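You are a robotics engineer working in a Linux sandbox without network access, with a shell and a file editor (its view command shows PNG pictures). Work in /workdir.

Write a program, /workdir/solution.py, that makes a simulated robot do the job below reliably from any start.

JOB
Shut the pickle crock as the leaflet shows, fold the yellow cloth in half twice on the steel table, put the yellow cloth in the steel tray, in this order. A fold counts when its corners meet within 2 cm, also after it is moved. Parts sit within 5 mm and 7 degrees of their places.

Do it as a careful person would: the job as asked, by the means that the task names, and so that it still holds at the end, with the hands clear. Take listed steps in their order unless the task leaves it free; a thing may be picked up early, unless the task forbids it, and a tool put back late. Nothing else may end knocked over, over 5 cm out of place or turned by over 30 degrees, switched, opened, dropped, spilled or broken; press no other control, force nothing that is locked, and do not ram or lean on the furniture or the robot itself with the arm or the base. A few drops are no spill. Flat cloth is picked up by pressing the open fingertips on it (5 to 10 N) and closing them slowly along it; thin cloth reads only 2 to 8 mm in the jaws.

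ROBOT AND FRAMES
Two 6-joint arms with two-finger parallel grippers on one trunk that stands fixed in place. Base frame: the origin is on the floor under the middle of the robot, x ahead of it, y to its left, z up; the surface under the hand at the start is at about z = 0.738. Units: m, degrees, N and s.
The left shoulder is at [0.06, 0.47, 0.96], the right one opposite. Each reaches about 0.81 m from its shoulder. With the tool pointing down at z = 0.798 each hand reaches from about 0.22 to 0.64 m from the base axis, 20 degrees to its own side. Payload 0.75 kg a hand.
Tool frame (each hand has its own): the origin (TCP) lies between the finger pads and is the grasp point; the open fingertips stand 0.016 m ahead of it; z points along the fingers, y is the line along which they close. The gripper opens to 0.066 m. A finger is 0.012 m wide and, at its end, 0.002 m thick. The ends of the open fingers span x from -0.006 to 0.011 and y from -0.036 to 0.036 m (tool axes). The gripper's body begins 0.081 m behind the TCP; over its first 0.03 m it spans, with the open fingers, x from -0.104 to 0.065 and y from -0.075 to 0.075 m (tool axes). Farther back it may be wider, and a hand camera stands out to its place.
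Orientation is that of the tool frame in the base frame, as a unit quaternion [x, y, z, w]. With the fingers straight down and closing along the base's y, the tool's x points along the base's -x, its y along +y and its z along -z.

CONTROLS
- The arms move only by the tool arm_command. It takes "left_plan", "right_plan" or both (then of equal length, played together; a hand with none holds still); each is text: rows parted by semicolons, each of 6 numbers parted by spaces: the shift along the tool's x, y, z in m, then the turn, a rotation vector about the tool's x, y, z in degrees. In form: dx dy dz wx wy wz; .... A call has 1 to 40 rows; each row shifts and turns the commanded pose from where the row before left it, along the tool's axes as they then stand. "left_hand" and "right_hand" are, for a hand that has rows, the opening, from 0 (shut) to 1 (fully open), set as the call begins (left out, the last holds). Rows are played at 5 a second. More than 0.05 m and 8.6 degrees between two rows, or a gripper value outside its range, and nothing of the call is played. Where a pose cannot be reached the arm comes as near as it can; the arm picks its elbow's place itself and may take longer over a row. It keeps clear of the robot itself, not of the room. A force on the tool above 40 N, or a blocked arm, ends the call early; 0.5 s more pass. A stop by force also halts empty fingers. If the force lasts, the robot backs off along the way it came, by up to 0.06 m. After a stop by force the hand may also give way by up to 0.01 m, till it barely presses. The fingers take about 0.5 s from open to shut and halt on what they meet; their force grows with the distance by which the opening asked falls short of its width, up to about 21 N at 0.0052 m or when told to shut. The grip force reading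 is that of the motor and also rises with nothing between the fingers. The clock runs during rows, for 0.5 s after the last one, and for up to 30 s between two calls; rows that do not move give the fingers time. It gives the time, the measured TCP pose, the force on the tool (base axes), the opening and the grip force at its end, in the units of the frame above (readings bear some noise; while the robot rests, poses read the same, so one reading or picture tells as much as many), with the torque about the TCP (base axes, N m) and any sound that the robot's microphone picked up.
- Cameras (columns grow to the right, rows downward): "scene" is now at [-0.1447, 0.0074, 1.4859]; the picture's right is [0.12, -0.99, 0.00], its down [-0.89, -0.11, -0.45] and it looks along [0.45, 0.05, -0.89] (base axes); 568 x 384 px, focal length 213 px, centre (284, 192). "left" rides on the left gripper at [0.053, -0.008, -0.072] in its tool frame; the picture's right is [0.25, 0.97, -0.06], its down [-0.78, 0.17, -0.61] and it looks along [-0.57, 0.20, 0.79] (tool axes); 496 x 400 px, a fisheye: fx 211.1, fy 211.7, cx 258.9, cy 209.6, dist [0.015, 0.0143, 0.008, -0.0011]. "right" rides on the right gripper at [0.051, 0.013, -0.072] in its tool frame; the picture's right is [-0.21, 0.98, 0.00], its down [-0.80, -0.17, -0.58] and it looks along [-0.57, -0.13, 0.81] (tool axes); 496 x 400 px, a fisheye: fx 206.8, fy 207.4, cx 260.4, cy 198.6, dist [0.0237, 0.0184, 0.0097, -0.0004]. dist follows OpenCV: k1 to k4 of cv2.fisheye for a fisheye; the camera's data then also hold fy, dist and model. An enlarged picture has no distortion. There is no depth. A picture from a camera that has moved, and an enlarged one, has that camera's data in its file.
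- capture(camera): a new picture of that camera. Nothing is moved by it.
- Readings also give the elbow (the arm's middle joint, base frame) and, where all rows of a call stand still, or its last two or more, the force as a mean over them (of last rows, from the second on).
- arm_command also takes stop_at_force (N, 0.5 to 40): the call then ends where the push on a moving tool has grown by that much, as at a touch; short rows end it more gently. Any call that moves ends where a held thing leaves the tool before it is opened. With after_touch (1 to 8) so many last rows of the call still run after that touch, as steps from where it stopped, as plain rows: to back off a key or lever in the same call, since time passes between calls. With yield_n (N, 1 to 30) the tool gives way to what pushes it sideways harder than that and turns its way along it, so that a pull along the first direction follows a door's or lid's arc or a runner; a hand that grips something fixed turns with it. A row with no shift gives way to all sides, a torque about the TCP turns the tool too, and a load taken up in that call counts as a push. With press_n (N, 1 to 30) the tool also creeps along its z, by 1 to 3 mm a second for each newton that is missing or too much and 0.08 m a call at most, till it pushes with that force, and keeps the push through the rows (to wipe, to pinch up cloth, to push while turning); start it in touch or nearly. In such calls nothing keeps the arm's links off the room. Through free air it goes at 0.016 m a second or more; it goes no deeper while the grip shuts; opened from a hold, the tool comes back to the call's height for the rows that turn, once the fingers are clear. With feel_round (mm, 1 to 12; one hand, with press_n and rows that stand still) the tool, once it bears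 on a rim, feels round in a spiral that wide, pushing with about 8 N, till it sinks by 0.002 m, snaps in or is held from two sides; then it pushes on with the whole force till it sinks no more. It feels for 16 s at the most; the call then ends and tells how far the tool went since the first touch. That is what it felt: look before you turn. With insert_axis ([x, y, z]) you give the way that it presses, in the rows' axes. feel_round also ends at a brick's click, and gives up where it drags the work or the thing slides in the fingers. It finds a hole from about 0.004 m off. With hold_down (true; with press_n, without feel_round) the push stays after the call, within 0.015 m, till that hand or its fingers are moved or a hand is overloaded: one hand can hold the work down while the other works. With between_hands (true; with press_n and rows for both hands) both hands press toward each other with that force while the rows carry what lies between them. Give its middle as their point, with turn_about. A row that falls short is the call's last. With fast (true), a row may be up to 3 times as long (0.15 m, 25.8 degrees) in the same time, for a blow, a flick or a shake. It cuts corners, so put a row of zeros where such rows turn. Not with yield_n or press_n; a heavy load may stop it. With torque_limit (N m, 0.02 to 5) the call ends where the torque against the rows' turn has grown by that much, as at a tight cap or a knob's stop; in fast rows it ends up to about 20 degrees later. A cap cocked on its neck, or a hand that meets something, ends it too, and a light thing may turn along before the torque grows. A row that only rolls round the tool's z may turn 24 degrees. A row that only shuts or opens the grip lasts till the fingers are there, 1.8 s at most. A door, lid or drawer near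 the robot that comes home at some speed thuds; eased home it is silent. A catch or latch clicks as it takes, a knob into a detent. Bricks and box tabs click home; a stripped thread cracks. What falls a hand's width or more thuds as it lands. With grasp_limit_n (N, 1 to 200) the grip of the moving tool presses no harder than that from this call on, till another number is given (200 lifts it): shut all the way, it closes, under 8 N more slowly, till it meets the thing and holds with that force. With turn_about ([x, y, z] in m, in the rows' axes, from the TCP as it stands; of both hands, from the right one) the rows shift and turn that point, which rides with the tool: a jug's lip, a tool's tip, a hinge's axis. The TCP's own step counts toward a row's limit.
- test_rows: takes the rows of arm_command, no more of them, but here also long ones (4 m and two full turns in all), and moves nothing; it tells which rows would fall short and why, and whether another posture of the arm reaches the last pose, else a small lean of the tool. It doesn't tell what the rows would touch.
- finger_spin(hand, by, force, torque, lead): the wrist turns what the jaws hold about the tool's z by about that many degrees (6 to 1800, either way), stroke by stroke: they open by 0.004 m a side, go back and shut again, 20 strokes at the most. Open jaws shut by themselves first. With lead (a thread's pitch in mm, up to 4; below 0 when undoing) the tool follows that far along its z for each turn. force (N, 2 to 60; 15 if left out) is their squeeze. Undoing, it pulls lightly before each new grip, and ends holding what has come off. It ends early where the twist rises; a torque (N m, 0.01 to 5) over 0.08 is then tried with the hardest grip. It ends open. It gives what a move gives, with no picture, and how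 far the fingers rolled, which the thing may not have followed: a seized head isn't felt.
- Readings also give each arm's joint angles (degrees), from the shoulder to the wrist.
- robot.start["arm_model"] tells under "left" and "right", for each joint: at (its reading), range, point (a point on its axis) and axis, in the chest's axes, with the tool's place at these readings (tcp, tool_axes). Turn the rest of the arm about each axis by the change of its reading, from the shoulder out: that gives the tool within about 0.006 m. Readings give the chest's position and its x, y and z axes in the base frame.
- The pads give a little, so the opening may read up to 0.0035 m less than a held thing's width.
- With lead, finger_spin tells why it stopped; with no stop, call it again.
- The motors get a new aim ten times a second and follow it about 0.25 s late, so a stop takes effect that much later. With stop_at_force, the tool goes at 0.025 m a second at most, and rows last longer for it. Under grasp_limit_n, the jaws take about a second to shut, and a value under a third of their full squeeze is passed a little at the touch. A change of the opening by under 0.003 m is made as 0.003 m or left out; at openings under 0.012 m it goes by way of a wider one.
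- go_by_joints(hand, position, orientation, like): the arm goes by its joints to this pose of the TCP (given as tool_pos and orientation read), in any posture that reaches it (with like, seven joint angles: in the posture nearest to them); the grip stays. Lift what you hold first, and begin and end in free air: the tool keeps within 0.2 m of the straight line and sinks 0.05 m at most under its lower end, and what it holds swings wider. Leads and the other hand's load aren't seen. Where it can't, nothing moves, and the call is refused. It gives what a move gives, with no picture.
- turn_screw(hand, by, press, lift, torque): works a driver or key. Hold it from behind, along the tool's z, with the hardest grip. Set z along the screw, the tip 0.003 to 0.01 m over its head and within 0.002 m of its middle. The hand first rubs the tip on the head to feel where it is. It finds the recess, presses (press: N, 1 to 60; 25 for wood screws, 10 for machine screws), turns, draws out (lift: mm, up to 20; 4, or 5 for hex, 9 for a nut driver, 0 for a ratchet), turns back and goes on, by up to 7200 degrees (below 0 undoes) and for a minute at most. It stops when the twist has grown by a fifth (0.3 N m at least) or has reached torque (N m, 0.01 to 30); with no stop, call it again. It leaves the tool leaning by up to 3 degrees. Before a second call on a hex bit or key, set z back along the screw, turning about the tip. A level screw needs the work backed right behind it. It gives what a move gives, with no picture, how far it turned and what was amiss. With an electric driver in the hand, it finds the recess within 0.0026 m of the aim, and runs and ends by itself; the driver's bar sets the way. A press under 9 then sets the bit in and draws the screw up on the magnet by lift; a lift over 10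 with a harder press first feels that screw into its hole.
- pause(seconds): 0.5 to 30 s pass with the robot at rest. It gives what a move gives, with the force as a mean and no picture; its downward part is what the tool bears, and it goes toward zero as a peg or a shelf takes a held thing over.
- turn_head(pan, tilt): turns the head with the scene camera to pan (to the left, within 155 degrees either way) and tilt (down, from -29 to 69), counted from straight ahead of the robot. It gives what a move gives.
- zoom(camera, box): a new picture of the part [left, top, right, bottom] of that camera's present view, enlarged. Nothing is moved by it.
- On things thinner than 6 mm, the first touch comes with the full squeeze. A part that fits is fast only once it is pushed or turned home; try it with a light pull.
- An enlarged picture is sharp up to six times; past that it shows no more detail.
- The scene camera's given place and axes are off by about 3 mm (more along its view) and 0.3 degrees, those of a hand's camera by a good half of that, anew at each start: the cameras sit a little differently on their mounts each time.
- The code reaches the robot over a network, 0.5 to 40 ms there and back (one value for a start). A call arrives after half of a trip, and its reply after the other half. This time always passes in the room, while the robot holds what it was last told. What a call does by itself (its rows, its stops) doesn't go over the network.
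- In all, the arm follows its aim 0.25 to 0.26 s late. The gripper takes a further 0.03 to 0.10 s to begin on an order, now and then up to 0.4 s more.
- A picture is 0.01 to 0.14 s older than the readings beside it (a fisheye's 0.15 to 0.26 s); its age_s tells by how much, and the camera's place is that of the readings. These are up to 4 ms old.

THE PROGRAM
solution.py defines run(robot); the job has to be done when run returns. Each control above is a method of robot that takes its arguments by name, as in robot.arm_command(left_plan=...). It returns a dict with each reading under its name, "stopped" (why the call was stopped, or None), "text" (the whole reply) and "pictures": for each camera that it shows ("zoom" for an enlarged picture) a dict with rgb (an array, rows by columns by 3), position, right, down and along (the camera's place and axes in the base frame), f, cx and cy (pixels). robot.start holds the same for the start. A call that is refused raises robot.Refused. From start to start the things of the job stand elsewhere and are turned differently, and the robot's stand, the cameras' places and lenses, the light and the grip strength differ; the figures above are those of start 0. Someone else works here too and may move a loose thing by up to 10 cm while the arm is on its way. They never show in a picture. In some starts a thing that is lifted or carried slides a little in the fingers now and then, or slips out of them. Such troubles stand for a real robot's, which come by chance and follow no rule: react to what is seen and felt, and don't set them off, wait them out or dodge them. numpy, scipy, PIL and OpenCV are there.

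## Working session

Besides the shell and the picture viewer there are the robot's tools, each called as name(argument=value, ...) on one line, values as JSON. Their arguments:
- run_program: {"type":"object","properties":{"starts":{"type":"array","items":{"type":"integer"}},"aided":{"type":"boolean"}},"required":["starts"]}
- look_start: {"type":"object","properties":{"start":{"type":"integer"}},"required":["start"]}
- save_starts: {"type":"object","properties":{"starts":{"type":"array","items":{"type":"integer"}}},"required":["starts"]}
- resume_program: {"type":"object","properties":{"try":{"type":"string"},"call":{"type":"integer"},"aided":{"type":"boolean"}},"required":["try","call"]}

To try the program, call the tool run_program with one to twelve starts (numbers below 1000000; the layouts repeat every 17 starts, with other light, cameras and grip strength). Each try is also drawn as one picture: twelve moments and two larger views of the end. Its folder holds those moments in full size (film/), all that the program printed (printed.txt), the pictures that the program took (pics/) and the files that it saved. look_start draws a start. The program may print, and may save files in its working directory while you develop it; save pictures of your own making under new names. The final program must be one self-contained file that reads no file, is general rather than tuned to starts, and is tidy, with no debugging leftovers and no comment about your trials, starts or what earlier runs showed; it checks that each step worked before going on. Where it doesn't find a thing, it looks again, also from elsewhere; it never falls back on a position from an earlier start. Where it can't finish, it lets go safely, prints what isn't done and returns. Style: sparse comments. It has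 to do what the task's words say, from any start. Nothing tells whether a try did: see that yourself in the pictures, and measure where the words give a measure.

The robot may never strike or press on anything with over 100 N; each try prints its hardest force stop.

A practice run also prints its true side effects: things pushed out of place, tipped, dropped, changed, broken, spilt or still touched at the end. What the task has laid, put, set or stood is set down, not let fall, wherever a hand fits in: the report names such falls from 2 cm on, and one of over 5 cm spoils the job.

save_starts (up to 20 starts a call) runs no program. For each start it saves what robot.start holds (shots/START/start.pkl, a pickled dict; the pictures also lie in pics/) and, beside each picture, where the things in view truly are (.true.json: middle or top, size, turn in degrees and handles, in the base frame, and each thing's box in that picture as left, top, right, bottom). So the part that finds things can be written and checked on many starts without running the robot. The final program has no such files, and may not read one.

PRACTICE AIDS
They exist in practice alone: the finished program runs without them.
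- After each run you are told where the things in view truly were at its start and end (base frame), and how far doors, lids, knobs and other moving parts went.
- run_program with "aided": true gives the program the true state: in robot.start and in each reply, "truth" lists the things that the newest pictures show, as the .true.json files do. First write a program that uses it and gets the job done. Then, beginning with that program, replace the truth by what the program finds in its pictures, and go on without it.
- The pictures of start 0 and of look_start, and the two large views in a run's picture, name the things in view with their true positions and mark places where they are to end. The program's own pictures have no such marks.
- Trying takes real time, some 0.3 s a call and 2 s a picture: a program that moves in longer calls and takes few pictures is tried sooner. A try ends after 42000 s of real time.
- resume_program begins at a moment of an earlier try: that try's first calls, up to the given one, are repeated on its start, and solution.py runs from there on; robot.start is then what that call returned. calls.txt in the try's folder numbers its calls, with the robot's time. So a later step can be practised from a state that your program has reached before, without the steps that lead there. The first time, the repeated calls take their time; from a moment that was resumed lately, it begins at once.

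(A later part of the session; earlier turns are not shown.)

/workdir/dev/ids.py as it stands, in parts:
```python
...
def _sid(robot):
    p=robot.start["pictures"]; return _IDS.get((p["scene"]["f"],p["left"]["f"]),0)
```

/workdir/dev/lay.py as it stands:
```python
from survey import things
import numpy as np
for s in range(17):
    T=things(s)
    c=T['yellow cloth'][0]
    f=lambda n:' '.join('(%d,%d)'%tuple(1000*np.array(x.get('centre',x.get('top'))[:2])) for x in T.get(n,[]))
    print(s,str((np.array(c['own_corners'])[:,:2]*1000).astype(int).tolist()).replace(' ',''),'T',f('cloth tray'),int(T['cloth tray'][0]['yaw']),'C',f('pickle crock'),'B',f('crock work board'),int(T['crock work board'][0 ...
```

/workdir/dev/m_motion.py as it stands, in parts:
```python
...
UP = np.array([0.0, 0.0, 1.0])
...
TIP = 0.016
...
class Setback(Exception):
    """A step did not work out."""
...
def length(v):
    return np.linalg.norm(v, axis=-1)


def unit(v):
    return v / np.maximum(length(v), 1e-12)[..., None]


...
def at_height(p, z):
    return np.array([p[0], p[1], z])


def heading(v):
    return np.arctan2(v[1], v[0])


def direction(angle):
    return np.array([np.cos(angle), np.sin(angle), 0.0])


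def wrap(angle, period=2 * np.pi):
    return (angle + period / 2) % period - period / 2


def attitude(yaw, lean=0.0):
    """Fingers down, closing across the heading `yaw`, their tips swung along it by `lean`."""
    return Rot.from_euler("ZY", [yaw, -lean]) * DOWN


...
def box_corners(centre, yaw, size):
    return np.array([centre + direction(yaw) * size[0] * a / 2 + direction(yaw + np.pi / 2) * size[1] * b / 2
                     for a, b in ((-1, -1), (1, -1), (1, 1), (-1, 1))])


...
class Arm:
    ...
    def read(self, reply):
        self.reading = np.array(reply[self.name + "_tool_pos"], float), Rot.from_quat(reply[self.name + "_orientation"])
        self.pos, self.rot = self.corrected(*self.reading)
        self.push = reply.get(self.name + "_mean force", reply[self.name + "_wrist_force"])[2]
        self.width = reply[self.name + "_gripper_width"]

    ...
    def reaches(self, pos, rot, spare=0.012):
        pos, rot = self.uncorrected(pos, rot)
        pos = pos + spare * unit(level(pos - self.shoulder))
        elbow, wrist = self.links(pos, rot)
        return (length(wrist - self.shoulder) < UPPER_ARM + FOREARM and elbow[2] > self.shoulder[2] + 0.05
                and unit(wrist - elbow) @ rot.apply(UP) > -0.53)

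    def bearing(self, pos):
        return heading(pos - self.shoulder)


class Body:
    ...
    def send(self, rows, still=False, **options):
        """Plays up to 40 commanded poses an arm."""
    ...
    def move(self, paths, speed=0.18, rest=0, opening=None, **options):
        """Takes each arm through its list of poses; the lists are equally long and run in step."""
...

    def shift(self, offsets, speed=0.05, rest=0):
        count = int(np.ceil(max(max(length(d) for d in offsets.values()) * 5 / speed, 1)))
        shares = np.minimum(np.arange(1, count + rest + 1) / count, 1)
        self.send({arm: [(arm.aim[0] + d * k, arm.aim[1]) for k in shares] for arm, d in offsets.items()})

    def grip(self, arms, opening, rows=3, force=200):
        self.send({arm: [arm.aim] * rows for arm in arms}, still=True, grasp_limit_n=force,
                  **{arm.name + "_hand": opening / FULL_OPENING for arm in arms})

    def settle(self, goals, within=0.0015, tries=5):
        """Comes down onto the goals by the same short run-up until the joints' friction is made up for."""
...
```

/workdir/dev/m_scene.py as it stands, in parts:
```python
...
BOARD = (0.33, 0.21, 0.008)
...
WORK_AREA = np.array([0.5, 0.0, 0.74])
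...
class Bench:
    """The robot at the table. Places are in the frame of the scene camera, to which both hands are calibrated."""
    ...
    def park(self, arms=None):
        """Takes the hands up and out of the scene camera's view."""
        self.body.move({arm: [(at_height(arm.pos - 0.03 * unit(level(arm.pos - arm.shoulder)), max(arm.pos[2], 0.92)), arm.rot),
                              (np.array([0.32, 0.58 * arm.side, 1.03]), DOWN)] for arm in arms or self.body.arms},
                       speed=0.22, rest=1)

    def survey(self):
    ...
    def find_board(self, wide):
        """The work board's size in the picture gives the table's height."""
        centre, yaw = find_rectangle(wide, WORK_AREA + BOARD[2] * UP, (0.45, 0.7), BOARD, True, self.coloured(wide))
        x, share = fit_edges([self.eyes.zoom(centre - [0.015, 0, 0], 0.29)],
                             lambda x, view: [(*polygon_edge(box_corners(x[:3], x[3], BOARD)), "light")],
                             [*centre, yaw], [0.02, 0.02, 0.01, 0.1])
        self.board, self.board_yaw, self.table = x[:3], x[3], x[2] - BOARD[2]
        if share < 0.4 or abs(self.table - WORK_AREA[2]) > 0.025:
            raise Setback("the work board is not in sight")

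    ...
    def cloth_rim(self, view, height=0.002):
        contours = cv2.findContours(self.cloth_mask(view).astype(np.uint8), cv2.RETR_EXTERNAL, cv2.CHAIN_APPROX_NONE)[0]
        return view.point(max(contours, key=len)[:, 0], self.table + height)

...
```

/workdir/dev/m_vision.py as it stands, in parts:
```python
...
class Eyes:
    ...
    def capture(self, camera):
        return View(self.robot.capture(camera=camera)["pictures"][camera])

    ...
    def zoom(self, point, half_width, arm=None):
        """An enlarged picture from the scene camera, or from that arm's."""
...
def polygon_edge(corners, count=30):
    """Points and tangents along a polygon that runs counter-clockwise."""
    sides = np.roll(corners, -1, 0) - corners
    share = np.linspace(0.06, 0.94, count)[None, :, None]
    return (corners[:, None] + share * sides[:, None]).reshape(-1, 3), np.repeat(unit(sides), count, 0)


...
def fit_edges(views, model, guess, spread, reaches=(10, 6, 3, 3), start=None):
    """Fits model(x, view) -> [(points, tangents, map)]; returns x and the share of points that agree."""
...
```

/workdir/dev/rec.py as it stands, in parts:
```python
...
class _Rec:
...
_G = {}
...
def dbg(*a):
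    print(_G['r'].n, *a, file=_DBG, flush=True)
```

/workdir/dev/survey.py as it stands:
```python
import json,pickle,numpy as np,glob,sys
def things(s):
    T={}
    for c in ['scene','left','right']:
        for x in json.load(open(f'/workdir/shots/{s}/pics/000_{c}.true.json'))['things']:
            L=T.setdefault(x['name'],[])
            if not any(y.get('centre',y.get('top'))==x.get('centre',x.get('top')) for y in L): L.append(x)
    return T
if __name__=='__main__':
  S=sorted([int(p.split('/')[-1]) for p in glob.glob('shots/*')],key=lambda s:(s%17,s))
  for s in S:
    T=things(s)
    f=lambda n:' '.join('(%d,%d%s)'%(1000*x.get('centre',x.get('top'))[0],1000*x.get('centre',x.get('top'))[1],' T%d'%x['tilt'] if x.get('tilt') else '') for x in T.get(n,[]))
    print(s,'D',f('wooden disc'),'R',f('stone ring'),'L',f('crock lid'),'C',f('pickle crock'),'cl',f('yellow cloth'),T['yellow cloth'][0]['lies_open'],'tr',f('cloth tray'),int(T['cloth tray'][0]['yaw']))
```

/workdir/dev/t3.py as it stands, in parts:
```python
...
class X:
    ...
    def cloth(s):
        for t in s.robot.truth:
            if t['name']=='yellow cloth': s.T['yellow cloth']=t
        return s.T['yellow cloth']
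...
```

```bash
cd /workdir/dev; cat x.py f2.py t17.py mk; cat rec.py
```

```text
import traceback
class X:
    def __init__(s,robot):
        s.sid=_sid(robot);s.var=s.sid//17;s.r=_Rec(robot);s.B=Bench(s.r);s.b=s.B.body;s.B.survey();s.z=s.B.table;s.c=Cloth(s.B)
        s.off=s.B.board-s.r.T['crock work board']['centre']-[0,0,.004]
    def corners(s): return np.array(s.r.T['yellow cloth']['own_corners'])+s.off
    def look(s):
        s.B.eyes.zoom(np.array(s.r.T['yellow cloth']['centre'])+[0,0,.02],.26);return s.corners()
    def snap(s,tag,arms=()):
        for a in arms: s.B.eyes.zoom(a.pos+a.rot.apply(UP)*TIP,.06,a)
        dbg(tag,*((s.look()-s.z*UP)*1000).astype(int),np.array([a.width*1000 for a in s.b.arms]))
    def st(s,tag,G): dbg(tag,*[f'{a.name[0]} {(a.pos-G[a][0])*1000} F {a.push} w {a.width*1000:.1f}' for a in G])
def run(robot):
    try: main(X(robot))
    except Exception: dbg(traceback.format_exc()[-420:])
def leaning(a,tips,yaw,least=0):
    for lean in range(least,34,3):
        R=attitude(yaw,np.radians(lean))
        if all(a.reaches(*by_tips(t,R),.02) for t in tips): break
    return R
def miss(x,tag,pairs):
    C=x.corners();dbg(tag,*[((C[i]-C[j])[:2]*1000).round().astype(int) for i,j in pairs],x.r.T['yellow cloth']['lies_open'])
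def tips(a): return a.pos+a.rot.apply([.007,0,TIP])
def fold1(x,op=.042,inset=.05,F=11,bias=.004,x0=None):
    b=x.b;l,r=b.arms
    b.move({a:[(np.array([.42,.28*a.side,.92]),attitude(-a.side*1.5))] for a in b.arms})
    C=x.look();u=unit(level(C[3]+C[2]-C[0]-C[1]));v=np.cross(UP,u);y0=heading(u)
    S={l:at_height((C[0]+C[3])/2-inset*v+bias*u,x.z),r:at_height((C[1]+C[2])/2+inset*v+bias*u,x.z)}
    R={a:leaning(a,[S[a],S[a]+.05*UP],y0-a.side*np.pi/2) for a in S}
    x.c.pinch({a:by_tips(S[a],R[a]) for a in S},op,F)
    C=x.look();T={a:tips(a) for a in S}
    dbg('pinch1',np.array([l.width,r.width])*1000,'asym',np.array([(C[0]+C[3]-2*T[l])@u,(C[1]+C[2]-2*T[r])@u])*1000)
    assert min(l.width,r.width)>.001
    edge=x.B.board[0]-.165-.037;L=.149-op/2
    back=(x0 or max(edge,.26))-(S[l][0]+S[r][0])/2
    b.move({a:[by_tips(S[a]+d*u+h*UP,R[a]) for d,h in((0,L),(0,L+.035),(back,L+.035))] for a in S},speed=.1,rest=3)
    b.move({a:[by_tips(S[a]+(back+d)*u+h*UP,R[a]) for d,h in((.01,L+.01),(.07,L-.03),(L+.05,.025),(L+.08,.01))] for a in S},speed=.08,rest=2)
    b.grip(S,.03)
    b.move({a:[(a.pos+.06*UP,R[a])] for a in S},speed=.08)
    x.B.park();x.look();miss(x,'FOLD1',[(3,0),(2,1)])
def pinch2(x,a,S,R,op,F):
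    b=x.b;v=R.apply([0,1,0])
    for k,d in enumerate((0,.003,-.003,0)):
        x.c.pinch({a:by_tips(S+d*v,R)},op+.003*k,F);W=[a.width]
        while a.width>.0055 and len(W)<3:
            b.grip([a],.025,3);b.grip([a],0,4);W.append(a.width)
        dbg('pinch2',a.name,k,np.array(W)*1000)
        if .002<a.width<.0055: return
        b.grip([a],op,4);b.move({a:[by_tips(S+.04*UP,R)]})
    raise Setback('no pinch')
def strip(x):
    C=x.look();v=unit(level(C[0]+C[3]-C[1]-C[2]));return at_height(C.mean(0),x.z+.002),np.cross(v,UP),v
def fold2_one(x,op,F,at,sp):
    b=x.b;a=b.right;c,u,v=strip(x);S=c+at*u;R=leaning(a,[S,S+.19*UP+.03*v],heading(u));L=.198-op/2
    b.move({a:[by_tips(S+[0,-.1,.15],R)]});pinch2(x,a,S,R,op,F);C=x.look();dbg((C-tips(a))@v*1000)
    b.move({a:[by_tips(S-d*v+h*UP,R) for d,h in((0,.05),(-.03,L-.02),(-.02,L+.015),(.04,L-.03),(L-.01,.03),(L+.02,.014))]},speed=sp,rest=2)
    b.grip([a],.035);b.move({a:[(a.pos+.06*UP,R)]},speed=.08)
    x.B.park();x.look();miss(x,'FOLD2',[(1,0),(2,0),(3,0)])
def turn(x):
    b=x.b;a=b.right;c,u,v=strip(x);S=c+.074*u;y0=heading(u);edge=x.B.board[0]-.202
    T=np.array([max(edge+.2,.42),-.02,S[2]])
    lean=next(l for l in np.radians(np.arange(0,31,3)) if all(a.reaches(*by_tips(S+(T-S)*k+.05*UP,attitude(y0+(np.pi/2-y0)*k,l)),.02) for k in (0,.5,1)))
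    R=attitude(y0,lean);b.move({a:[by_tips(S+[0,-.1,.15],R)]});x.c.press({a:by_tips(S,R)},.064,8)
    lead=a.lead;a.lead=a.aim[0]-a.reading[0];fix=a.aim[1]*a.reading[1].inv()
    for j in range(3):
        b.move({a:[by_tips(S+(T-S)*k,fix*attitude(y0+(np.pi/2-y0)*k,lean)) for k in (j+np.arange(1,5)/4)/3]},speed=.06);c,u,v=strip(x)
        dbg('turn',round(np.degrees(heading(u))),(c+.074*u-T)*1000,a.push,np.degrees(a.rot.apply([0,1,0])[2]).round(1))
    a.lead=lead;b.move({a:[(a.pos+.05*UP,a.rot)]});x.B.park();x.look();miss(x,'TURNED',[(3,0),(2,1)])
def fold2_two(x,op,F):
    b=x.b;l,r=b.arms;c,u,v=strip(x);c=c+.073*u;w=-v;L=.198-op/2;edge=x.B.board[0]-.202
    S={a:c+a.side*.058*u for a in b.arms};R={a:attitude(heading(w)-a.side*np.pi/2,np.radians(29)) for a in S}
    b.move({a:[by_tips(S[a]+a.side*.1*u+.14*UP,R[a]),by_tips(S[a]+a.side*.03*u+.05*UP,R[a])] for a in S})
    for a in S: pinch2(x,a,S[a],R[a],op,F)
    C=x.look();dbg((C-tips(r))@v*1000)
    back=max(edge,.27)-c[0]
    b.move({a:[by_tips(S[a]+d*w+h*UP,R[a]) for d,h in((0,L),(0,L+.035),(back,L+.035))] for a in S},speed=.1,rest=3)
    b.move({a:[by_tips(S[a]+(back+d)*w+h*UP,R[a]) for d,h in((.01,L+.01),(.07,L-.03),(L+.05,.025),(L+.08,.012))] for a in S},speed=.08,rest=2)
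    b.grip(S,.035);b.move({a:[(a.pos+.06*UP+a.side*.02*u,R[a])] for a in S},speed=.08)
    x.B.park();x.look();miss(x,'FOLD2',[(1,0),(2,0),(3,0)])
def main(x):
    one={0:(.045,16,.074,.1),13:(.045,16,.082,.1),5:(.045,16,.09,.1),9:(.045,16,.078,.24),7:(.036,16,.082,.24)}
    if x.sid in one: fold1(x,x0=max(x.B.board[0]-.24,.24));fold2_one(x,*one[x.sid])
    else: fold1(x,x0=.24);turn(x);fold2_two(x,.042,14)
cd /workdir/dev; cat m_motion.py m_vision.py m_scene.py m_cloth.py rec.py ids.py x.py $@ > ../solution.py; python -m py_compile ../solution.py

np.set_printoptions(precision=1,suppress=True,linewidth=220)
class _Rec:
    def __init__(s, robot):
        s._r = robot; s.start = robot.start; s.Refused = robot.Refused; s.n = 0; s.T = {}; _G['r'] = s
        s.f = open('log.pkl', 'wb'); s._dump('start', {}, robot.start)
    def _dump(s, name, kw, r):
        import pickle
        q = dict(r); q['pictures'] = {c: {k: v for k, v in p.items() if k != 'rgb'} for c, p in r.get('pictures', {}).items()}
        pickle.dump((s.n, name, kw, q), s.f); s.f.flush(); s.last = r
        for t in r.get('truth') or []: s.T[t['name']] = t
    def __getattr__(s, name):
        def call(**kw):
            r = getattr(s._r, name)(**kw)
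            s.n += 1; s._dump(name, kw, r)
            if r.get('stopped') or 'out of reach' in r.get('text', ''): dbg('STOP', r.get('stopped') or [l for l in r['text'].split('\n') if 'reach' in l])
            return r
        return call
_G = {}
_DBG = open('dbg.txt', 'w')
def dbg(*a):
    print(_G['r'].n, *a, file=_DBG, flush=True)
```

```bash
cd /workdir/dev; cat env.py lg.py last.py show.py dd; python lay.py | cut -c1-260; ls ../shots/1/pics; ls ../ | head -30
```

```text
import sys,os,time
from lg import *; from mont import mont; from survey import things
np.set_printoptions(precision=1,suppress=True,linewidth=200)
for _f in os.environ.get('MODS','m_motion m_vision m_scene').split():
    if os.path.exists(f'/workdir/dev/{_f}.py'): exec(compile(open(f'/workdir/dev/{_f}.py').read(),f'/workdir/dev/{_f}.py','exec'))
S10=[1,2,6,9,10,12,13,14,16,17,21,22]
def show(V,sets,scale=1):
    im=cv2.resize(V.rgb,None,fx=scale,fy=scale)
    for U,col in sets:
        for u in np.reshape(U,(-1,2)):
            if np.all(abs(u)<5000): cv2.circle(im,tuple((((u+.5)*scale-.5)*16).astype(int)),12,col,-1,cv2.LINE_AA,4)
    return im
def gray(a,lo,hi): return np.repeat((np.clip((a-lo)/(hi-lo),0,1)*255).astype(np.uint8)[...,None],3,2)
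def dbg(*a): print(*a)
class Replay:
    """answers calls from a log, in order"""
    Refused=KeyError
    def __init__(s,r):
        s.L=load(r);s.n=0;s.start=dict(s.L[0][2]);s.start['pictures']={c:dict(p,rgb=np.array(Image.open(rundir(r)+f'/pics/000_{c}.png').convert('RGB'))) for c,p in s.start['pictures'].items()}
    def __getattr__(s,name):
        def call(**kw):
            s.n+=1;nm,k,q=s.L[s.n];assert nm==name,(s.n,nm,name)
            return dict(q,pictures={c:pic(s.L,s.n) for c in q['pictures']})
        return call

if os.path.exists('/workdir/v/a.png'): os.remove('/workdir/v/a.png')
import pickle,glob,json,numpy as np
from PIL import Image
def rundir(r):
    r=str(r)
    if '_' in r: a,b=r.split('_'); return sorted(glob.glob(f'/workdir/runs/{int(a):03d}_*{b}'),key=len)[0]
    return sorted(glob.glob(f'/workdir/runs/{int(r):03d}_*'))[0]
def load(r):
    L={};f=open(rundir(r)+'/log.pkl','rb')
    files=sorted(glob.glob(rundir(r)+'/pics/*.png'),key=lambda p:int(p.split('/')[-1].split('_')[0]))
    files=[p for p in files if not p.split('/')[-1].startswith('000')]
    while 1:
        try: n,name,kw,q=pickle.load(f)
        except EOFError: return L
        if n>0 and name!='note':
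            for c,p in q['pictures'].items():
                p['file']=files.pop(0) if files else None
        L[n]=(name,kw,q)
def pic(L,n):
    p=dict(next(iter(L[n][2]['pictures'].values())))
    p['rgb']=np.array(Image.open(p['file']).convert('RGB'));return p
import sys
from lg import *; from mont import mont
# last.py cols height run starts(comma) indices(comma, negative from the end)
F=[]
for s in sys.argv[4].split(','):
    P=sorted(glob.glob(rundir(sys.argv[3]+'_start'+s)+'/pics/*.png'),key=lambda p:int(p.split('/')[-1].split('_')[0]))
    F+=[P[int(i)] for i in sys.argv[5].split(',')]
H=int(sys.argv[2]);c=int(sys.argv[1]);I=[Image.open(f).convert('RGB') for f in F];I=[i.resize((i.width*H//i.height,H),Image.LANCZOS) for i in I]
rows=[I[k:k+c] for k in range(0,len(I),c)];W=Image.new('RGB',(max(sum(i.width+2 for i in r) for r in rows),(H+2)*len(rows)))
for y,r in enumerate(rows):
    x=0
    for i in r: W.paste(i,(x,y*(H+2)));x+=i.width+2
W.save('/workdir/v/a.png')
import sys
from lg import *; from mont import mont
# show.py cols scale run:n,n,n run:n..  (n may be a-b)
F=[]
for a in sys.argv[3:]:
    r,ns=a.split(':');L=load(r)
    for n in ns.split(','):
        lo,hi=(n.split('-')*2)[:2]
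        F+=[next(iter(L[k][2]['pictures'].values()))['file'] for k in range(int(lo),int(hi)+1) if k in L and L[k][2]['pictures']]
mont(F,'/workdir/v/a.png',int(sys.argv[1]),float(sys.argv[2]))
r=$(printf %03d $1); shift; for s in "$@"; do echo "== $s"; cat /workdir/runs/${r}_*start$s/dbg.txt | sed 's/np.float64//g' | grep -v ${EX:-calib}; done
0 [[290,163],[270,-233],[568,-244],[584,153]] T (464,-397) -103 C (525,335) B (423,291) -89 D (398,345) R (528,217) (599,233) L (320,242)
1 [[306,135],[509,-113],[602,-261],[603,138]] T (442,-417) -91 C (549,316) B (446,274) -90 D (422,330) R (445,195) (554,188) L (342,228)
2 [[287,134],[271,-264],[393,-135],[582,124]] T (421,-400) -85 C (533,304) B (429,266) -92 D (351,365) R (422,167) (685,168) L (323,223)
3 [[351,224],[387,-171],[683,-141],[644,254]] T (548,-275) -81 C (553,429) B (454,379) -85 D (399,475) R (506,306) (570,290) L (355,323)
4 [[394,175],[422,-221],[719,-196],[687,200]] T (581,-352) -100 C (576,382) B (478,330) -85 D (449,383) R (465,249) (652,248) L (379,274)
5 [[312,130],[324,-267],[622,-254],[606,143]] T (458,-400) -92 C (526,334) B (426,285) -86 D (353,369) R (469,216) (568,213) L (326,231)
6 [[380,129],[412,-267],[709,-239],[676,150]] T (577,-367) -89 C (566,339) B (468,287) -84 D (354,387) R (524,215) (597,224) L (369,231)
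7 [[332,136],[366,-259],[663,-231],[626,165]] T (502,-391) -77 C (555,336) B (456,285) -85 D (340,374) R (484,213) (572,192) L (357,229)
8 [[352,189],[342,-207],[640,-211],[647,186]] T (502,-330) -88 C (586,376) B (483,334) -90 D (459,389) R (471,257) (642,259) L (379,287)
9 [[296,83],[258,-312],[555,-337],[590,59]] T (423,-456) -94 C (552,239) B (446,207) -95 D (426,297) R (441,129) (627,124) L (338,170)
10 [[281,248],[319,-146],[615,-114],[574,281]] T (457,-294) -89 C (508,462) B (411,408) -83 D (352,491) R (457,341) (591,335) L (313,350)
11 [[315,163],[285,-232],[582,-251],[609,146]] T (466,-378) -105 C  B (477,297) -94 D (419,402) R (464,201) (698,210) L (370,258)
12 [[313,261],[285,-135],[582,-153],[607,244]] T (449,-284) -106 C (600,421) B (493,390) -96 D (475,447) R (501,300) (732,301) L (385,355)
13 [[250,122],[263,-275],[561,-261],[544,136]] T (453,-405) -96 C (495,321) B (394,275) -88 D (327,364) R (470,175) (600,150) L (292,224)
14 [[251,197],[220,-198],[517,-218],[545,178]] T (372,-345) -84 C (527,359) B (422,323) -93 D (376,424) R (636,227) (467,240) L (315,282)
15 [[240,195],[259,-201],[556,-184],[535,213]] T (423,-313) -85 C (506,396) B (404,350) -88 D (378,405) R (437,264) (518,269) L (302,300)
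16 [[376,194],[355,-202],[653,-215],[670,183]] T (503,-324) -89 C (627,373) B (523,333) -91 D (464,429) R (560,260) (733,344) L (418,288)
000_left.json
000_left.png
000_left.true.json
000_right.json
000_right.png
000_right.true.json
000_scene.json
000_scene.png
000_scene.true.json
__pycache__
dev
pics
runs
shots
solution.py
start0
v
```

```bash
cd /workdir/dev; python show.py 2 1 10_start1:6 10_start2:6; cat ids.py | cut -c1-300
```

```text
_IDS={(212.6, 211.1): 0, (218.8, 213.1): 1, (237.4, 204.5): 2, (285.2, 228.5): 3, (249.6, 200.6): 4, (219.1, 212.1): 5, (224.1, 206.2): 6, (217.5, 202.3): 7, (244.3, 221.4): 8, (272.9, 214.4): 9, (219.2, 219.7): 10, (247.1, 206.8): 11, (278.4, 215.3): 12, (256.5, 208.7): 13, (217.7, 211.1): 14, (244
def _sid(robot):
    p=robot.start["pictures"]; return _IDS.get((p["scene"]["f"],p["left"]["f"]),0)
```

View /workdir/v/a.png

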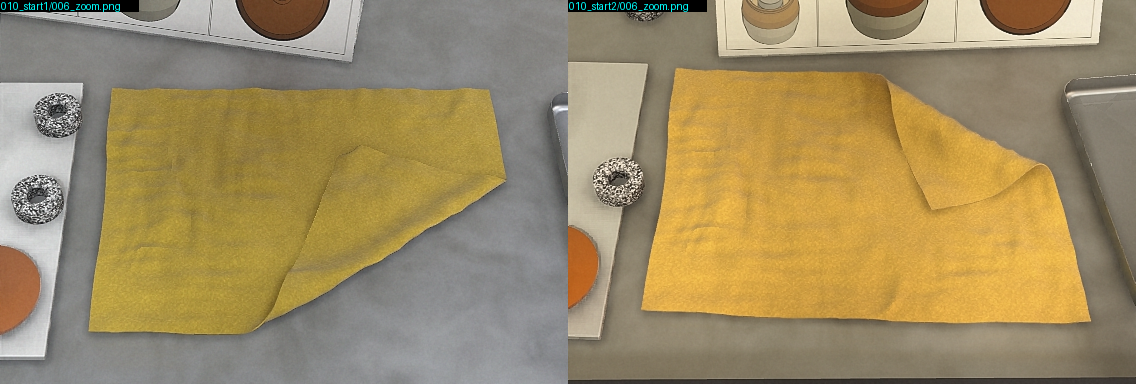

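```bash
cd /workdir/dev; cp m_cloth.py old/m_cloth_v1.py; cat > m_cloth.py <<'EOF'


# ---------------------------------------------------------------- the cloth

ONE_LAYER, TWO_LAYERS = (0.0012, 0.005), (0.0025, 0.0065)
FULL_LEAN = np.radians(29)


def by_tips(tip, rot):
    """The pose that puts the fingertips at `tip`."""
    return tip - rot.apply([0.007, 0, TIP]), rot


def tips_of(arm):
    return arm.pos + arm.rot.apply([0.007, 0, TIP])


def least_lean(arm, tips, yaw):
    for lean in np.linspace(0, FULL_LEAN + 0.05, 11):
        if all(arm.reaches(*by_tips(tip, attitude(yaw, lean)), 0.02) for tip in tips):
            break
    return attitude(yaw, lean)


class Outline:
    """The cloth from above. Its corners run near right, far right, far left, near left."""

    def __init__(self, corners, share=1.0):
        self.corners, self.share, self.centre = corners, share, corners.mean(0)
        along, across = [-0.5, 0.5, 0.5, -0.5] @ corners, [-0.5, -0.5, 0.5, 0.5] @ corners
        self.size = np.array([length(along), length(across)])
        self.yaw = heading(along + np.cross(across, UP))
        self.ahead, self.aside = direction(self.yaw), direction(self.yaw + np.pi / 2)

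    def side(self, arm):
        return self.corners[[3, 2] if arm.side > 0 else [0, 1]]


class Cloth:
    def __init__(self, bench):
        self.bench, self.body, self.eyes = bench, bench.body, bench.eyes

    def trace(self, view, corners, reaches=(10, 6, 3)):
        def shifted(x):
            return corners + np.c_[x.reshape(4, 2), np.zeros(4)]

        x, share = fit_edges([view], lambda x, _: [(*polygon_edge(shifted(x)), "yellow")], np.zeros(8), [0.01] * 8, reaches)
        return Outline(shifted(x), share)

    def look(self, height=0.002, depth=None):
        """With `depth`, the near end is reckoned from the far one, as the robot may hide it."""
        self.bench.park()
        view = self.eyes.zoom(self.bench.cloth_rim(self.eyes.zoom(WORK_AREA, 0.68)).mean(0), 0.32)
        rim = self.bench.cloth_rim(view, height)
        yaw = wrap(np.radians(cv2.minAreaRect(rim[:, :2].astype(np.float32))[2]), np.pi / 2)
        axes = Rot.from_euler("z", yaw).as_matrix()
        low, high = np.percentile(rim @ axes, [3, 97], axis=0)
        if depth:
            low[0] = min(low[0], high[0] - depth)
        outline = self.trace(view, box_corners(axes @ (low + high) / 2, yaw, high - low))
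        outline.rim = rim
        dbg('look', outline.centre[:2] * 1000, outline.size * 1000, round(np.degrees(outline.yaw), 1), round(outline.share, 2))
        return outline

    def press(self, goals, opening, force):
        """Sets the fingertips down level, as both must bear on the cloth."""
        self.body.move({arm: [(pos + 0.05 * UP, rot)] for arm, (pos, rot) in goals.items()}, opening=opening)
        self.body.settle({arm: (pos + 0.016 * UP, rot) for arm, (pos, rot) in goals.items()}, 0.0025, 3)
        free = {arm: min(arm.push, 3) for arm in goals}
        for _ in range(10):
            rows = {}
            for arm, (pos, rot) in goals.items():
                push, gap, tilt = arm.push - free[arm], arm.pos[2] - pos[2], (rot * arm.rot.inv()).as_rotvec()
                if push > 5 and gap > 0.012 or length(tilt) > 0.05:
                    raise Setback("something is in the hand's way")
                step = max(gap, 0.004) * UP if push < 1 else (force - push) / 1100 * (UP + 0.7 * direction(arm.bearing(pos)))
                if push < force - 1 or length(tilt[:2]) > 0.005:
                    rows[arm] = [(arm.aim[0] - step * k, Rot.from_rotvec(tilt * k) * arm.aim[1]) for k in (0.3, 0.7, 1, 1, 1)]
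            if not rows:
                return
            self.body.send(rows)

    def pinch(self, goals, opening, force):
        self.press(goals, opening, force)
        self.body.grip(goals, 0, 10, 7.5)
        self.body.grip(goals, 0, 2)
        dbg('pinch', *[f'{arm.name} {arm.width * 1000:.1f}' for arm in goals])

    def come_over(self, goals):
        """Brings the hands in high, each from its own side."""
        self.body.move({arm: [(at_height(pos + [-0.04, 0.08 * arm.side, 0], self.bench.table + 0.2), rot),
                              (pos + [0, 0.02 * arm.side, 0.1], rot)] for arm, (pos, rot) in goals.items()}, speed=0.22)

    def let_go(self, arms, opening):
        self.body.grip(arms, opening, 4)
        self.body.move({arm: [(arm.pos + 0.03 * UP, arm.rot), (arm.pos + [0, 0.015 * arm.side, 0.07], arm.rot)] for arm in arms},
                       speed=0.08)

    def lopsided(self, outline, intake):
        """By how much the pinched cloth's far half is longer than its near half, at either hand."""
        seen = self.trace(self.eyes.zoom(outline.centre, 0.32), outline.corners + np.outer([1, -1, -1, 1], outline.ahead) * intake / 2,
                          (16, 8, 4))
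        return np.array([(seen.side(arm).sum(0) - 2 * tips_of(arm)) @ seen.ahead for arm in self.body.arms]), seen

    def hang_and_lay(self, goals, half, turn=0.0, sideways=0.0):
        """Lifts the fold line until both halves hang, then draws them out along the table."""
        middle = np.mean([pos for pos, _ in goals.values()], 0)
        start = max(self.bench.near_edge + 0.005, 0.245) - middle[0]

        def poses(pos, rot, stations):
            return [(middle + spin.apply(pos - middle) + [ahead, share * sideways, height], spin * rot)
                    for share, ahead, height in stations for spin in [Rot.from_euler("z", share * turn)]]

        def follow(*stations, **options):
            self.body.move({arm: poses(*goal, stations) for arm, goal in goals.items()}, **options)

        run = half + 0.08
        while run > half + 0.03 and not all(arm.reaches(*poses(*goal, [(1, start + run, 0.02)])[0]) for arm, goal in goals.items()):
            run -= 0.005
        follow((0, 0, half), (0, min(start, 0) / 4, half + 0.05), (1, start, half + 0.05), speed=0.1, rest=4)
        spy('hang', run - half)
        follow((1, start, half + 0.012), (1, start + 0.5 * run, half - 0.018), speed=0.08)
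        spy('land')
        follow((1, start + run - 0.025, 0.028), (1, start + run, 0.01), speed=0.08, rest=2)

    def fold_first(self, flat):
        opening = 0.042
        for _ in range(4):
            tips = {arm: flat.side(arm).mean(0) - 0.05 * arm.side * flat.aside + 0.001 * flat.ahead for arm in self.body.arms}
            goals = {arm: by_tips(tip, least_lean(arm, [tip, tip + 0.1 * UP], flat.yaw - arm.side * np.pi / 2))
                     for arm, tip in tips.items()}
            self.come_over(goals)
            self.pinch(goals, opening, 11)
            uneven, seen = self.lopsided(flat, opening)
            spy('pinched', uneven * 1000, seen.size * 1000, round(seen.share, 2))
            if all(ONE_LAYER[0] < arm.width < ONE_LAYER[1] for arm in goals) and max(abs(uneven)) < 0.011:
                self.hang_and_lay(goals, seen.size[0] / 2, -flat.yaw)
                self.let_go(goals, 0.03)
                return
            self.let_go(goals, opening)
            flat = self.look()
        raise Setback("the cloth could not be pinched evenly")

    def slide(self, outline, centre, turn, spread):
        """Moves the cloth with a fingertip of each hand, set down at `spread` either side of its middle."""
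        def pose(arm, share):
            tip = outline.centre + share * (centre - outline.centre) + Rot.from_euler("z", share * turn).apply(arm.side * spread)
            return by_tips(tip, attitude(arm.bearing(tip) + FOLLOW * turn * (share - 0.5 - 0.25 * arm.side), np.radians(26)))

        goals = {arm: pose(arm, 0) for arm in self.body.arms}
        self.come_over(goals)
        self.press(goals, 0.004, 7)
        shares = np.linspace(0, 1, 13)[1:]
        self.body.drag({arm: [pose(arm, share) for share in shares] for arm in goals})
        dbg('slid', [arm.push for arm in goals])
        self.let_go(goals, 0.004)

    def fold_second(self, strip, opening=0.056, force=14):
        tips = {arm: strip.centre + 0.058 * arm.side * strip.aside for arm in self.body.arms}
        goals = {arm: by_tips(tip, attitude(strip.yaw - arm.side * np.pi / 2, FULL_LEAN)) for arm, tip in tips.items()}
        self.come_over(goals)
        for attempt in range(4):
            for group in GROUPS(self.body):
                self.pinch({arm: goals[arm] for arm in group}, opening, force)
            uneven, seen = self.lopsided(strip, opening)
            spy('pinched', uneven * 1000, seen.size * 1000, round(seen.share, 2))
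            if all(TWO_LAYERS[0] < arm.width < TWO_LAYERS[1] for arm in goals):
                self.hang_and_lay(goals, seen.size[0] / 2, -strip.yaw, -0.5 * strip.centre[1])
                self.let_go(goals, 0.035)
                return
            self.let_go(goals, opening)
        raise Setback("both layers of the cloth could not be pinched")

    def flap(self, flat):
        """A corner that lies turned over: its proper place, and the crease's point and outward normal."""
        gaps = [length(flat.rim - corner).min() for corner in flat.corners]
        if max(gaps) < 0.018:
            return None
        corner = flat.corners[np.argmax(gaps)]
        inside = (flat.size / 2 - abs((flat.rim - flat.centre) @ np.transpose([flat.ahead, flat.aside]))).min(1) > 0.008
        crease = flat.rim[inside]
        normal = np.cross(np.linalg.svd(crease - crease.mean(0), full_matrices=False)[2][0], UP)
        return corner, crease.mean(0), normal * np.sign(normal @ (corner - crease.mean(0)))
EOF
python - <<'EOF'
import re
p='/workdir/dev/m_motion.py';s=open(p).read()
s=s.replace('''    def shift(self, offsets''','''    def drag(self, paths, speed=0.05):
        """Moves on with the present lead over the true pose, and so with the present push."""
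        leads = {arm: arm.lead for arm in paths}
        for arm in paths:
            arm.lead = arm.aim[0] - arm.reading[0]
        self.move({arm: [(pos, arm.aim[1] * arm.reading[1].inv() * rot) for pos, rot in poses] for arm, poses in paths.items()},
                  speed, rest=2)
        for arm in paths:
            arm.lead = leads[arm]

    def shift(self, offsets''')
open(p,'w').write(s)
p='/workdir/dev/m_scene.py';s=open(p).read()
s=s.replace('''        if share < 0.4 or abs''','''        self.near_edge = self.board[0] + self.board[1] * np.tan(self.board_yaw) - BOARD[0] / 2 - 0.037
        if share < 0.4 or abs''')
open(p,'w').write(s)
EOF
cat > x.py <<'EOF'

import traceback
class X:
    def __init__(s,robot):
        _G['x']=s;s.sid=_sid(robot);s.var=s.sid//17;s.r=_Rec(robot);s.B=Bench(s.r);s.b=s.B.body;s.B.survey();s.z=s.B.table;s.c=Cloth(s.B)
        s.off=s.B.board-s.r.T['crock work board']['centre']-[0,0,.004]
    def corners(s): return np.array(s.r.T['yellow cloth']['own_corners'])+s.off
    def look(s):
        s.B.eyes.zoom(np.array(s.r.T['yellow cloth']['centre'])+[0,0,.02],.3);return s.corners()
    def miss(s,tag,pairs):
        C=s.corners();dbg(tag,*[((C[i]-C[j])[:2]*1000).round().astype(int) for i,j in pairs],(C[:,2]*1000-s.z*1000).astype(int),s.r.T['yellow cloth']['lies_open'])
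def spy(tag,*a):
    x=_G['x'];T=np.mean([tips_of(a) for a in x.b.arms],0)
    if tag=='pinched':
        C=x.corners();u=np.cross(unit(x.b.left.pos-x.b.right.pos),UP);dbg(tag,*a,'true',((C-T)@u*1000).round().astype(int))
    else:
        x.B.eyes.capture('right');C=x.look();dbg(tag,*np.round(a,3),'dx',((C-T)[:,0]*1000).round().astype(int),'z',((C[:,2]-x.z)*1000).round().astype(int),'w',np.array([a.width*1000 for a in x.b.arms]))
def run(robot):
    try: main(X(robot))
    except Exception: dbg(traceback.format_exc()[-330:])
EOF
cat > t18.py <<'EOF'
def open_flap(x,flat,op,F,inset):
    c=x.c;b=x.b;corner,p,n=c.flap(flat);a=b.left if corner[1]>flat.centre[1] else b.right
    d=corner-flat.centre;home=corner-inset*(np.sign(d@flat.ahead)*flat.ahead+np.sign(d@flat.aside)*flat.aside)
    mirror=lambda q:q-(2*(q-p)@n-.008)*n
    S=mirror(home);r=length(home-S)/2;dbg('flap',mirror(corner)*1000,x.corners()[[1,2]]*1000)
    yaw=a.bearing(S)+wrap(heading(n)-a.bearing(S),np.pi);sg=np.sign(direction(yaw)@n)
    G={a:by_tips(S,attitude(yaw,sg*.3))};c.come_over(G);c.pinch(G,op,F)
    b.move({a:[by_tips((S+home)/2-r*np.cos(t)*n+(.8*r*np.sin(t)+.03*t/np.pi)*UP,attitude(yaw,sg*(.3-.8*t/np.pi))) for t in np.linspace(0,np.pi/2,6)[1:]]},speed=.1);x.look()
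    b.move({a:[by_tips((S+home)/2-r*np.cos(t)*n+(.8*r*np.sin(t)+.03*t/np.pi)*UP-.03*(t/np.pi*2-1)*n,attitude(yaw,sg*(.3-.8*t/np.pi))) for t in np.linspace(np.pi/2,np.pi,6)[1:]]},speed=.1);x.look()
    c.let_go(G,.05)
def main(x):
    global FOLLOW,GROUPS
    c=x.c;flat=c.look();FOLLOW=.7*(x.sid%2)
    GROUPS=(lambda b:[b.arms]) if x.sid in(0,3,9,1) else (lambda b:[[b.right],[b.left]])
    for k in range(2):
        if c.flap(flat): open_flap(x,flat,.036,9,.025);flat=c.look()
    c.fold_first(flat);strip=c.look(.004);x.miss('FOLD1',[(3,0),(2,1)])
    c.slide(strip,np.array([np.clip(x.B.near_edge+.18,.39,.48),np.clip(.5*flat.centre[1],-.03,.03),strip.centre[2]]),-np.pi/2-strip.yaw,.095*strip.aside-.05*strip.ahead)
    strip=c.look(.004,flat.size[1]);x.miss('TURNED',[(3,0),(2,1)])
    c.fold_second(strip);c.look(.008);x.miss('FOLD2',[(1,0),(2,0),(3,0)])
EOF
./mk t18.py
```

```text
(no output)
```

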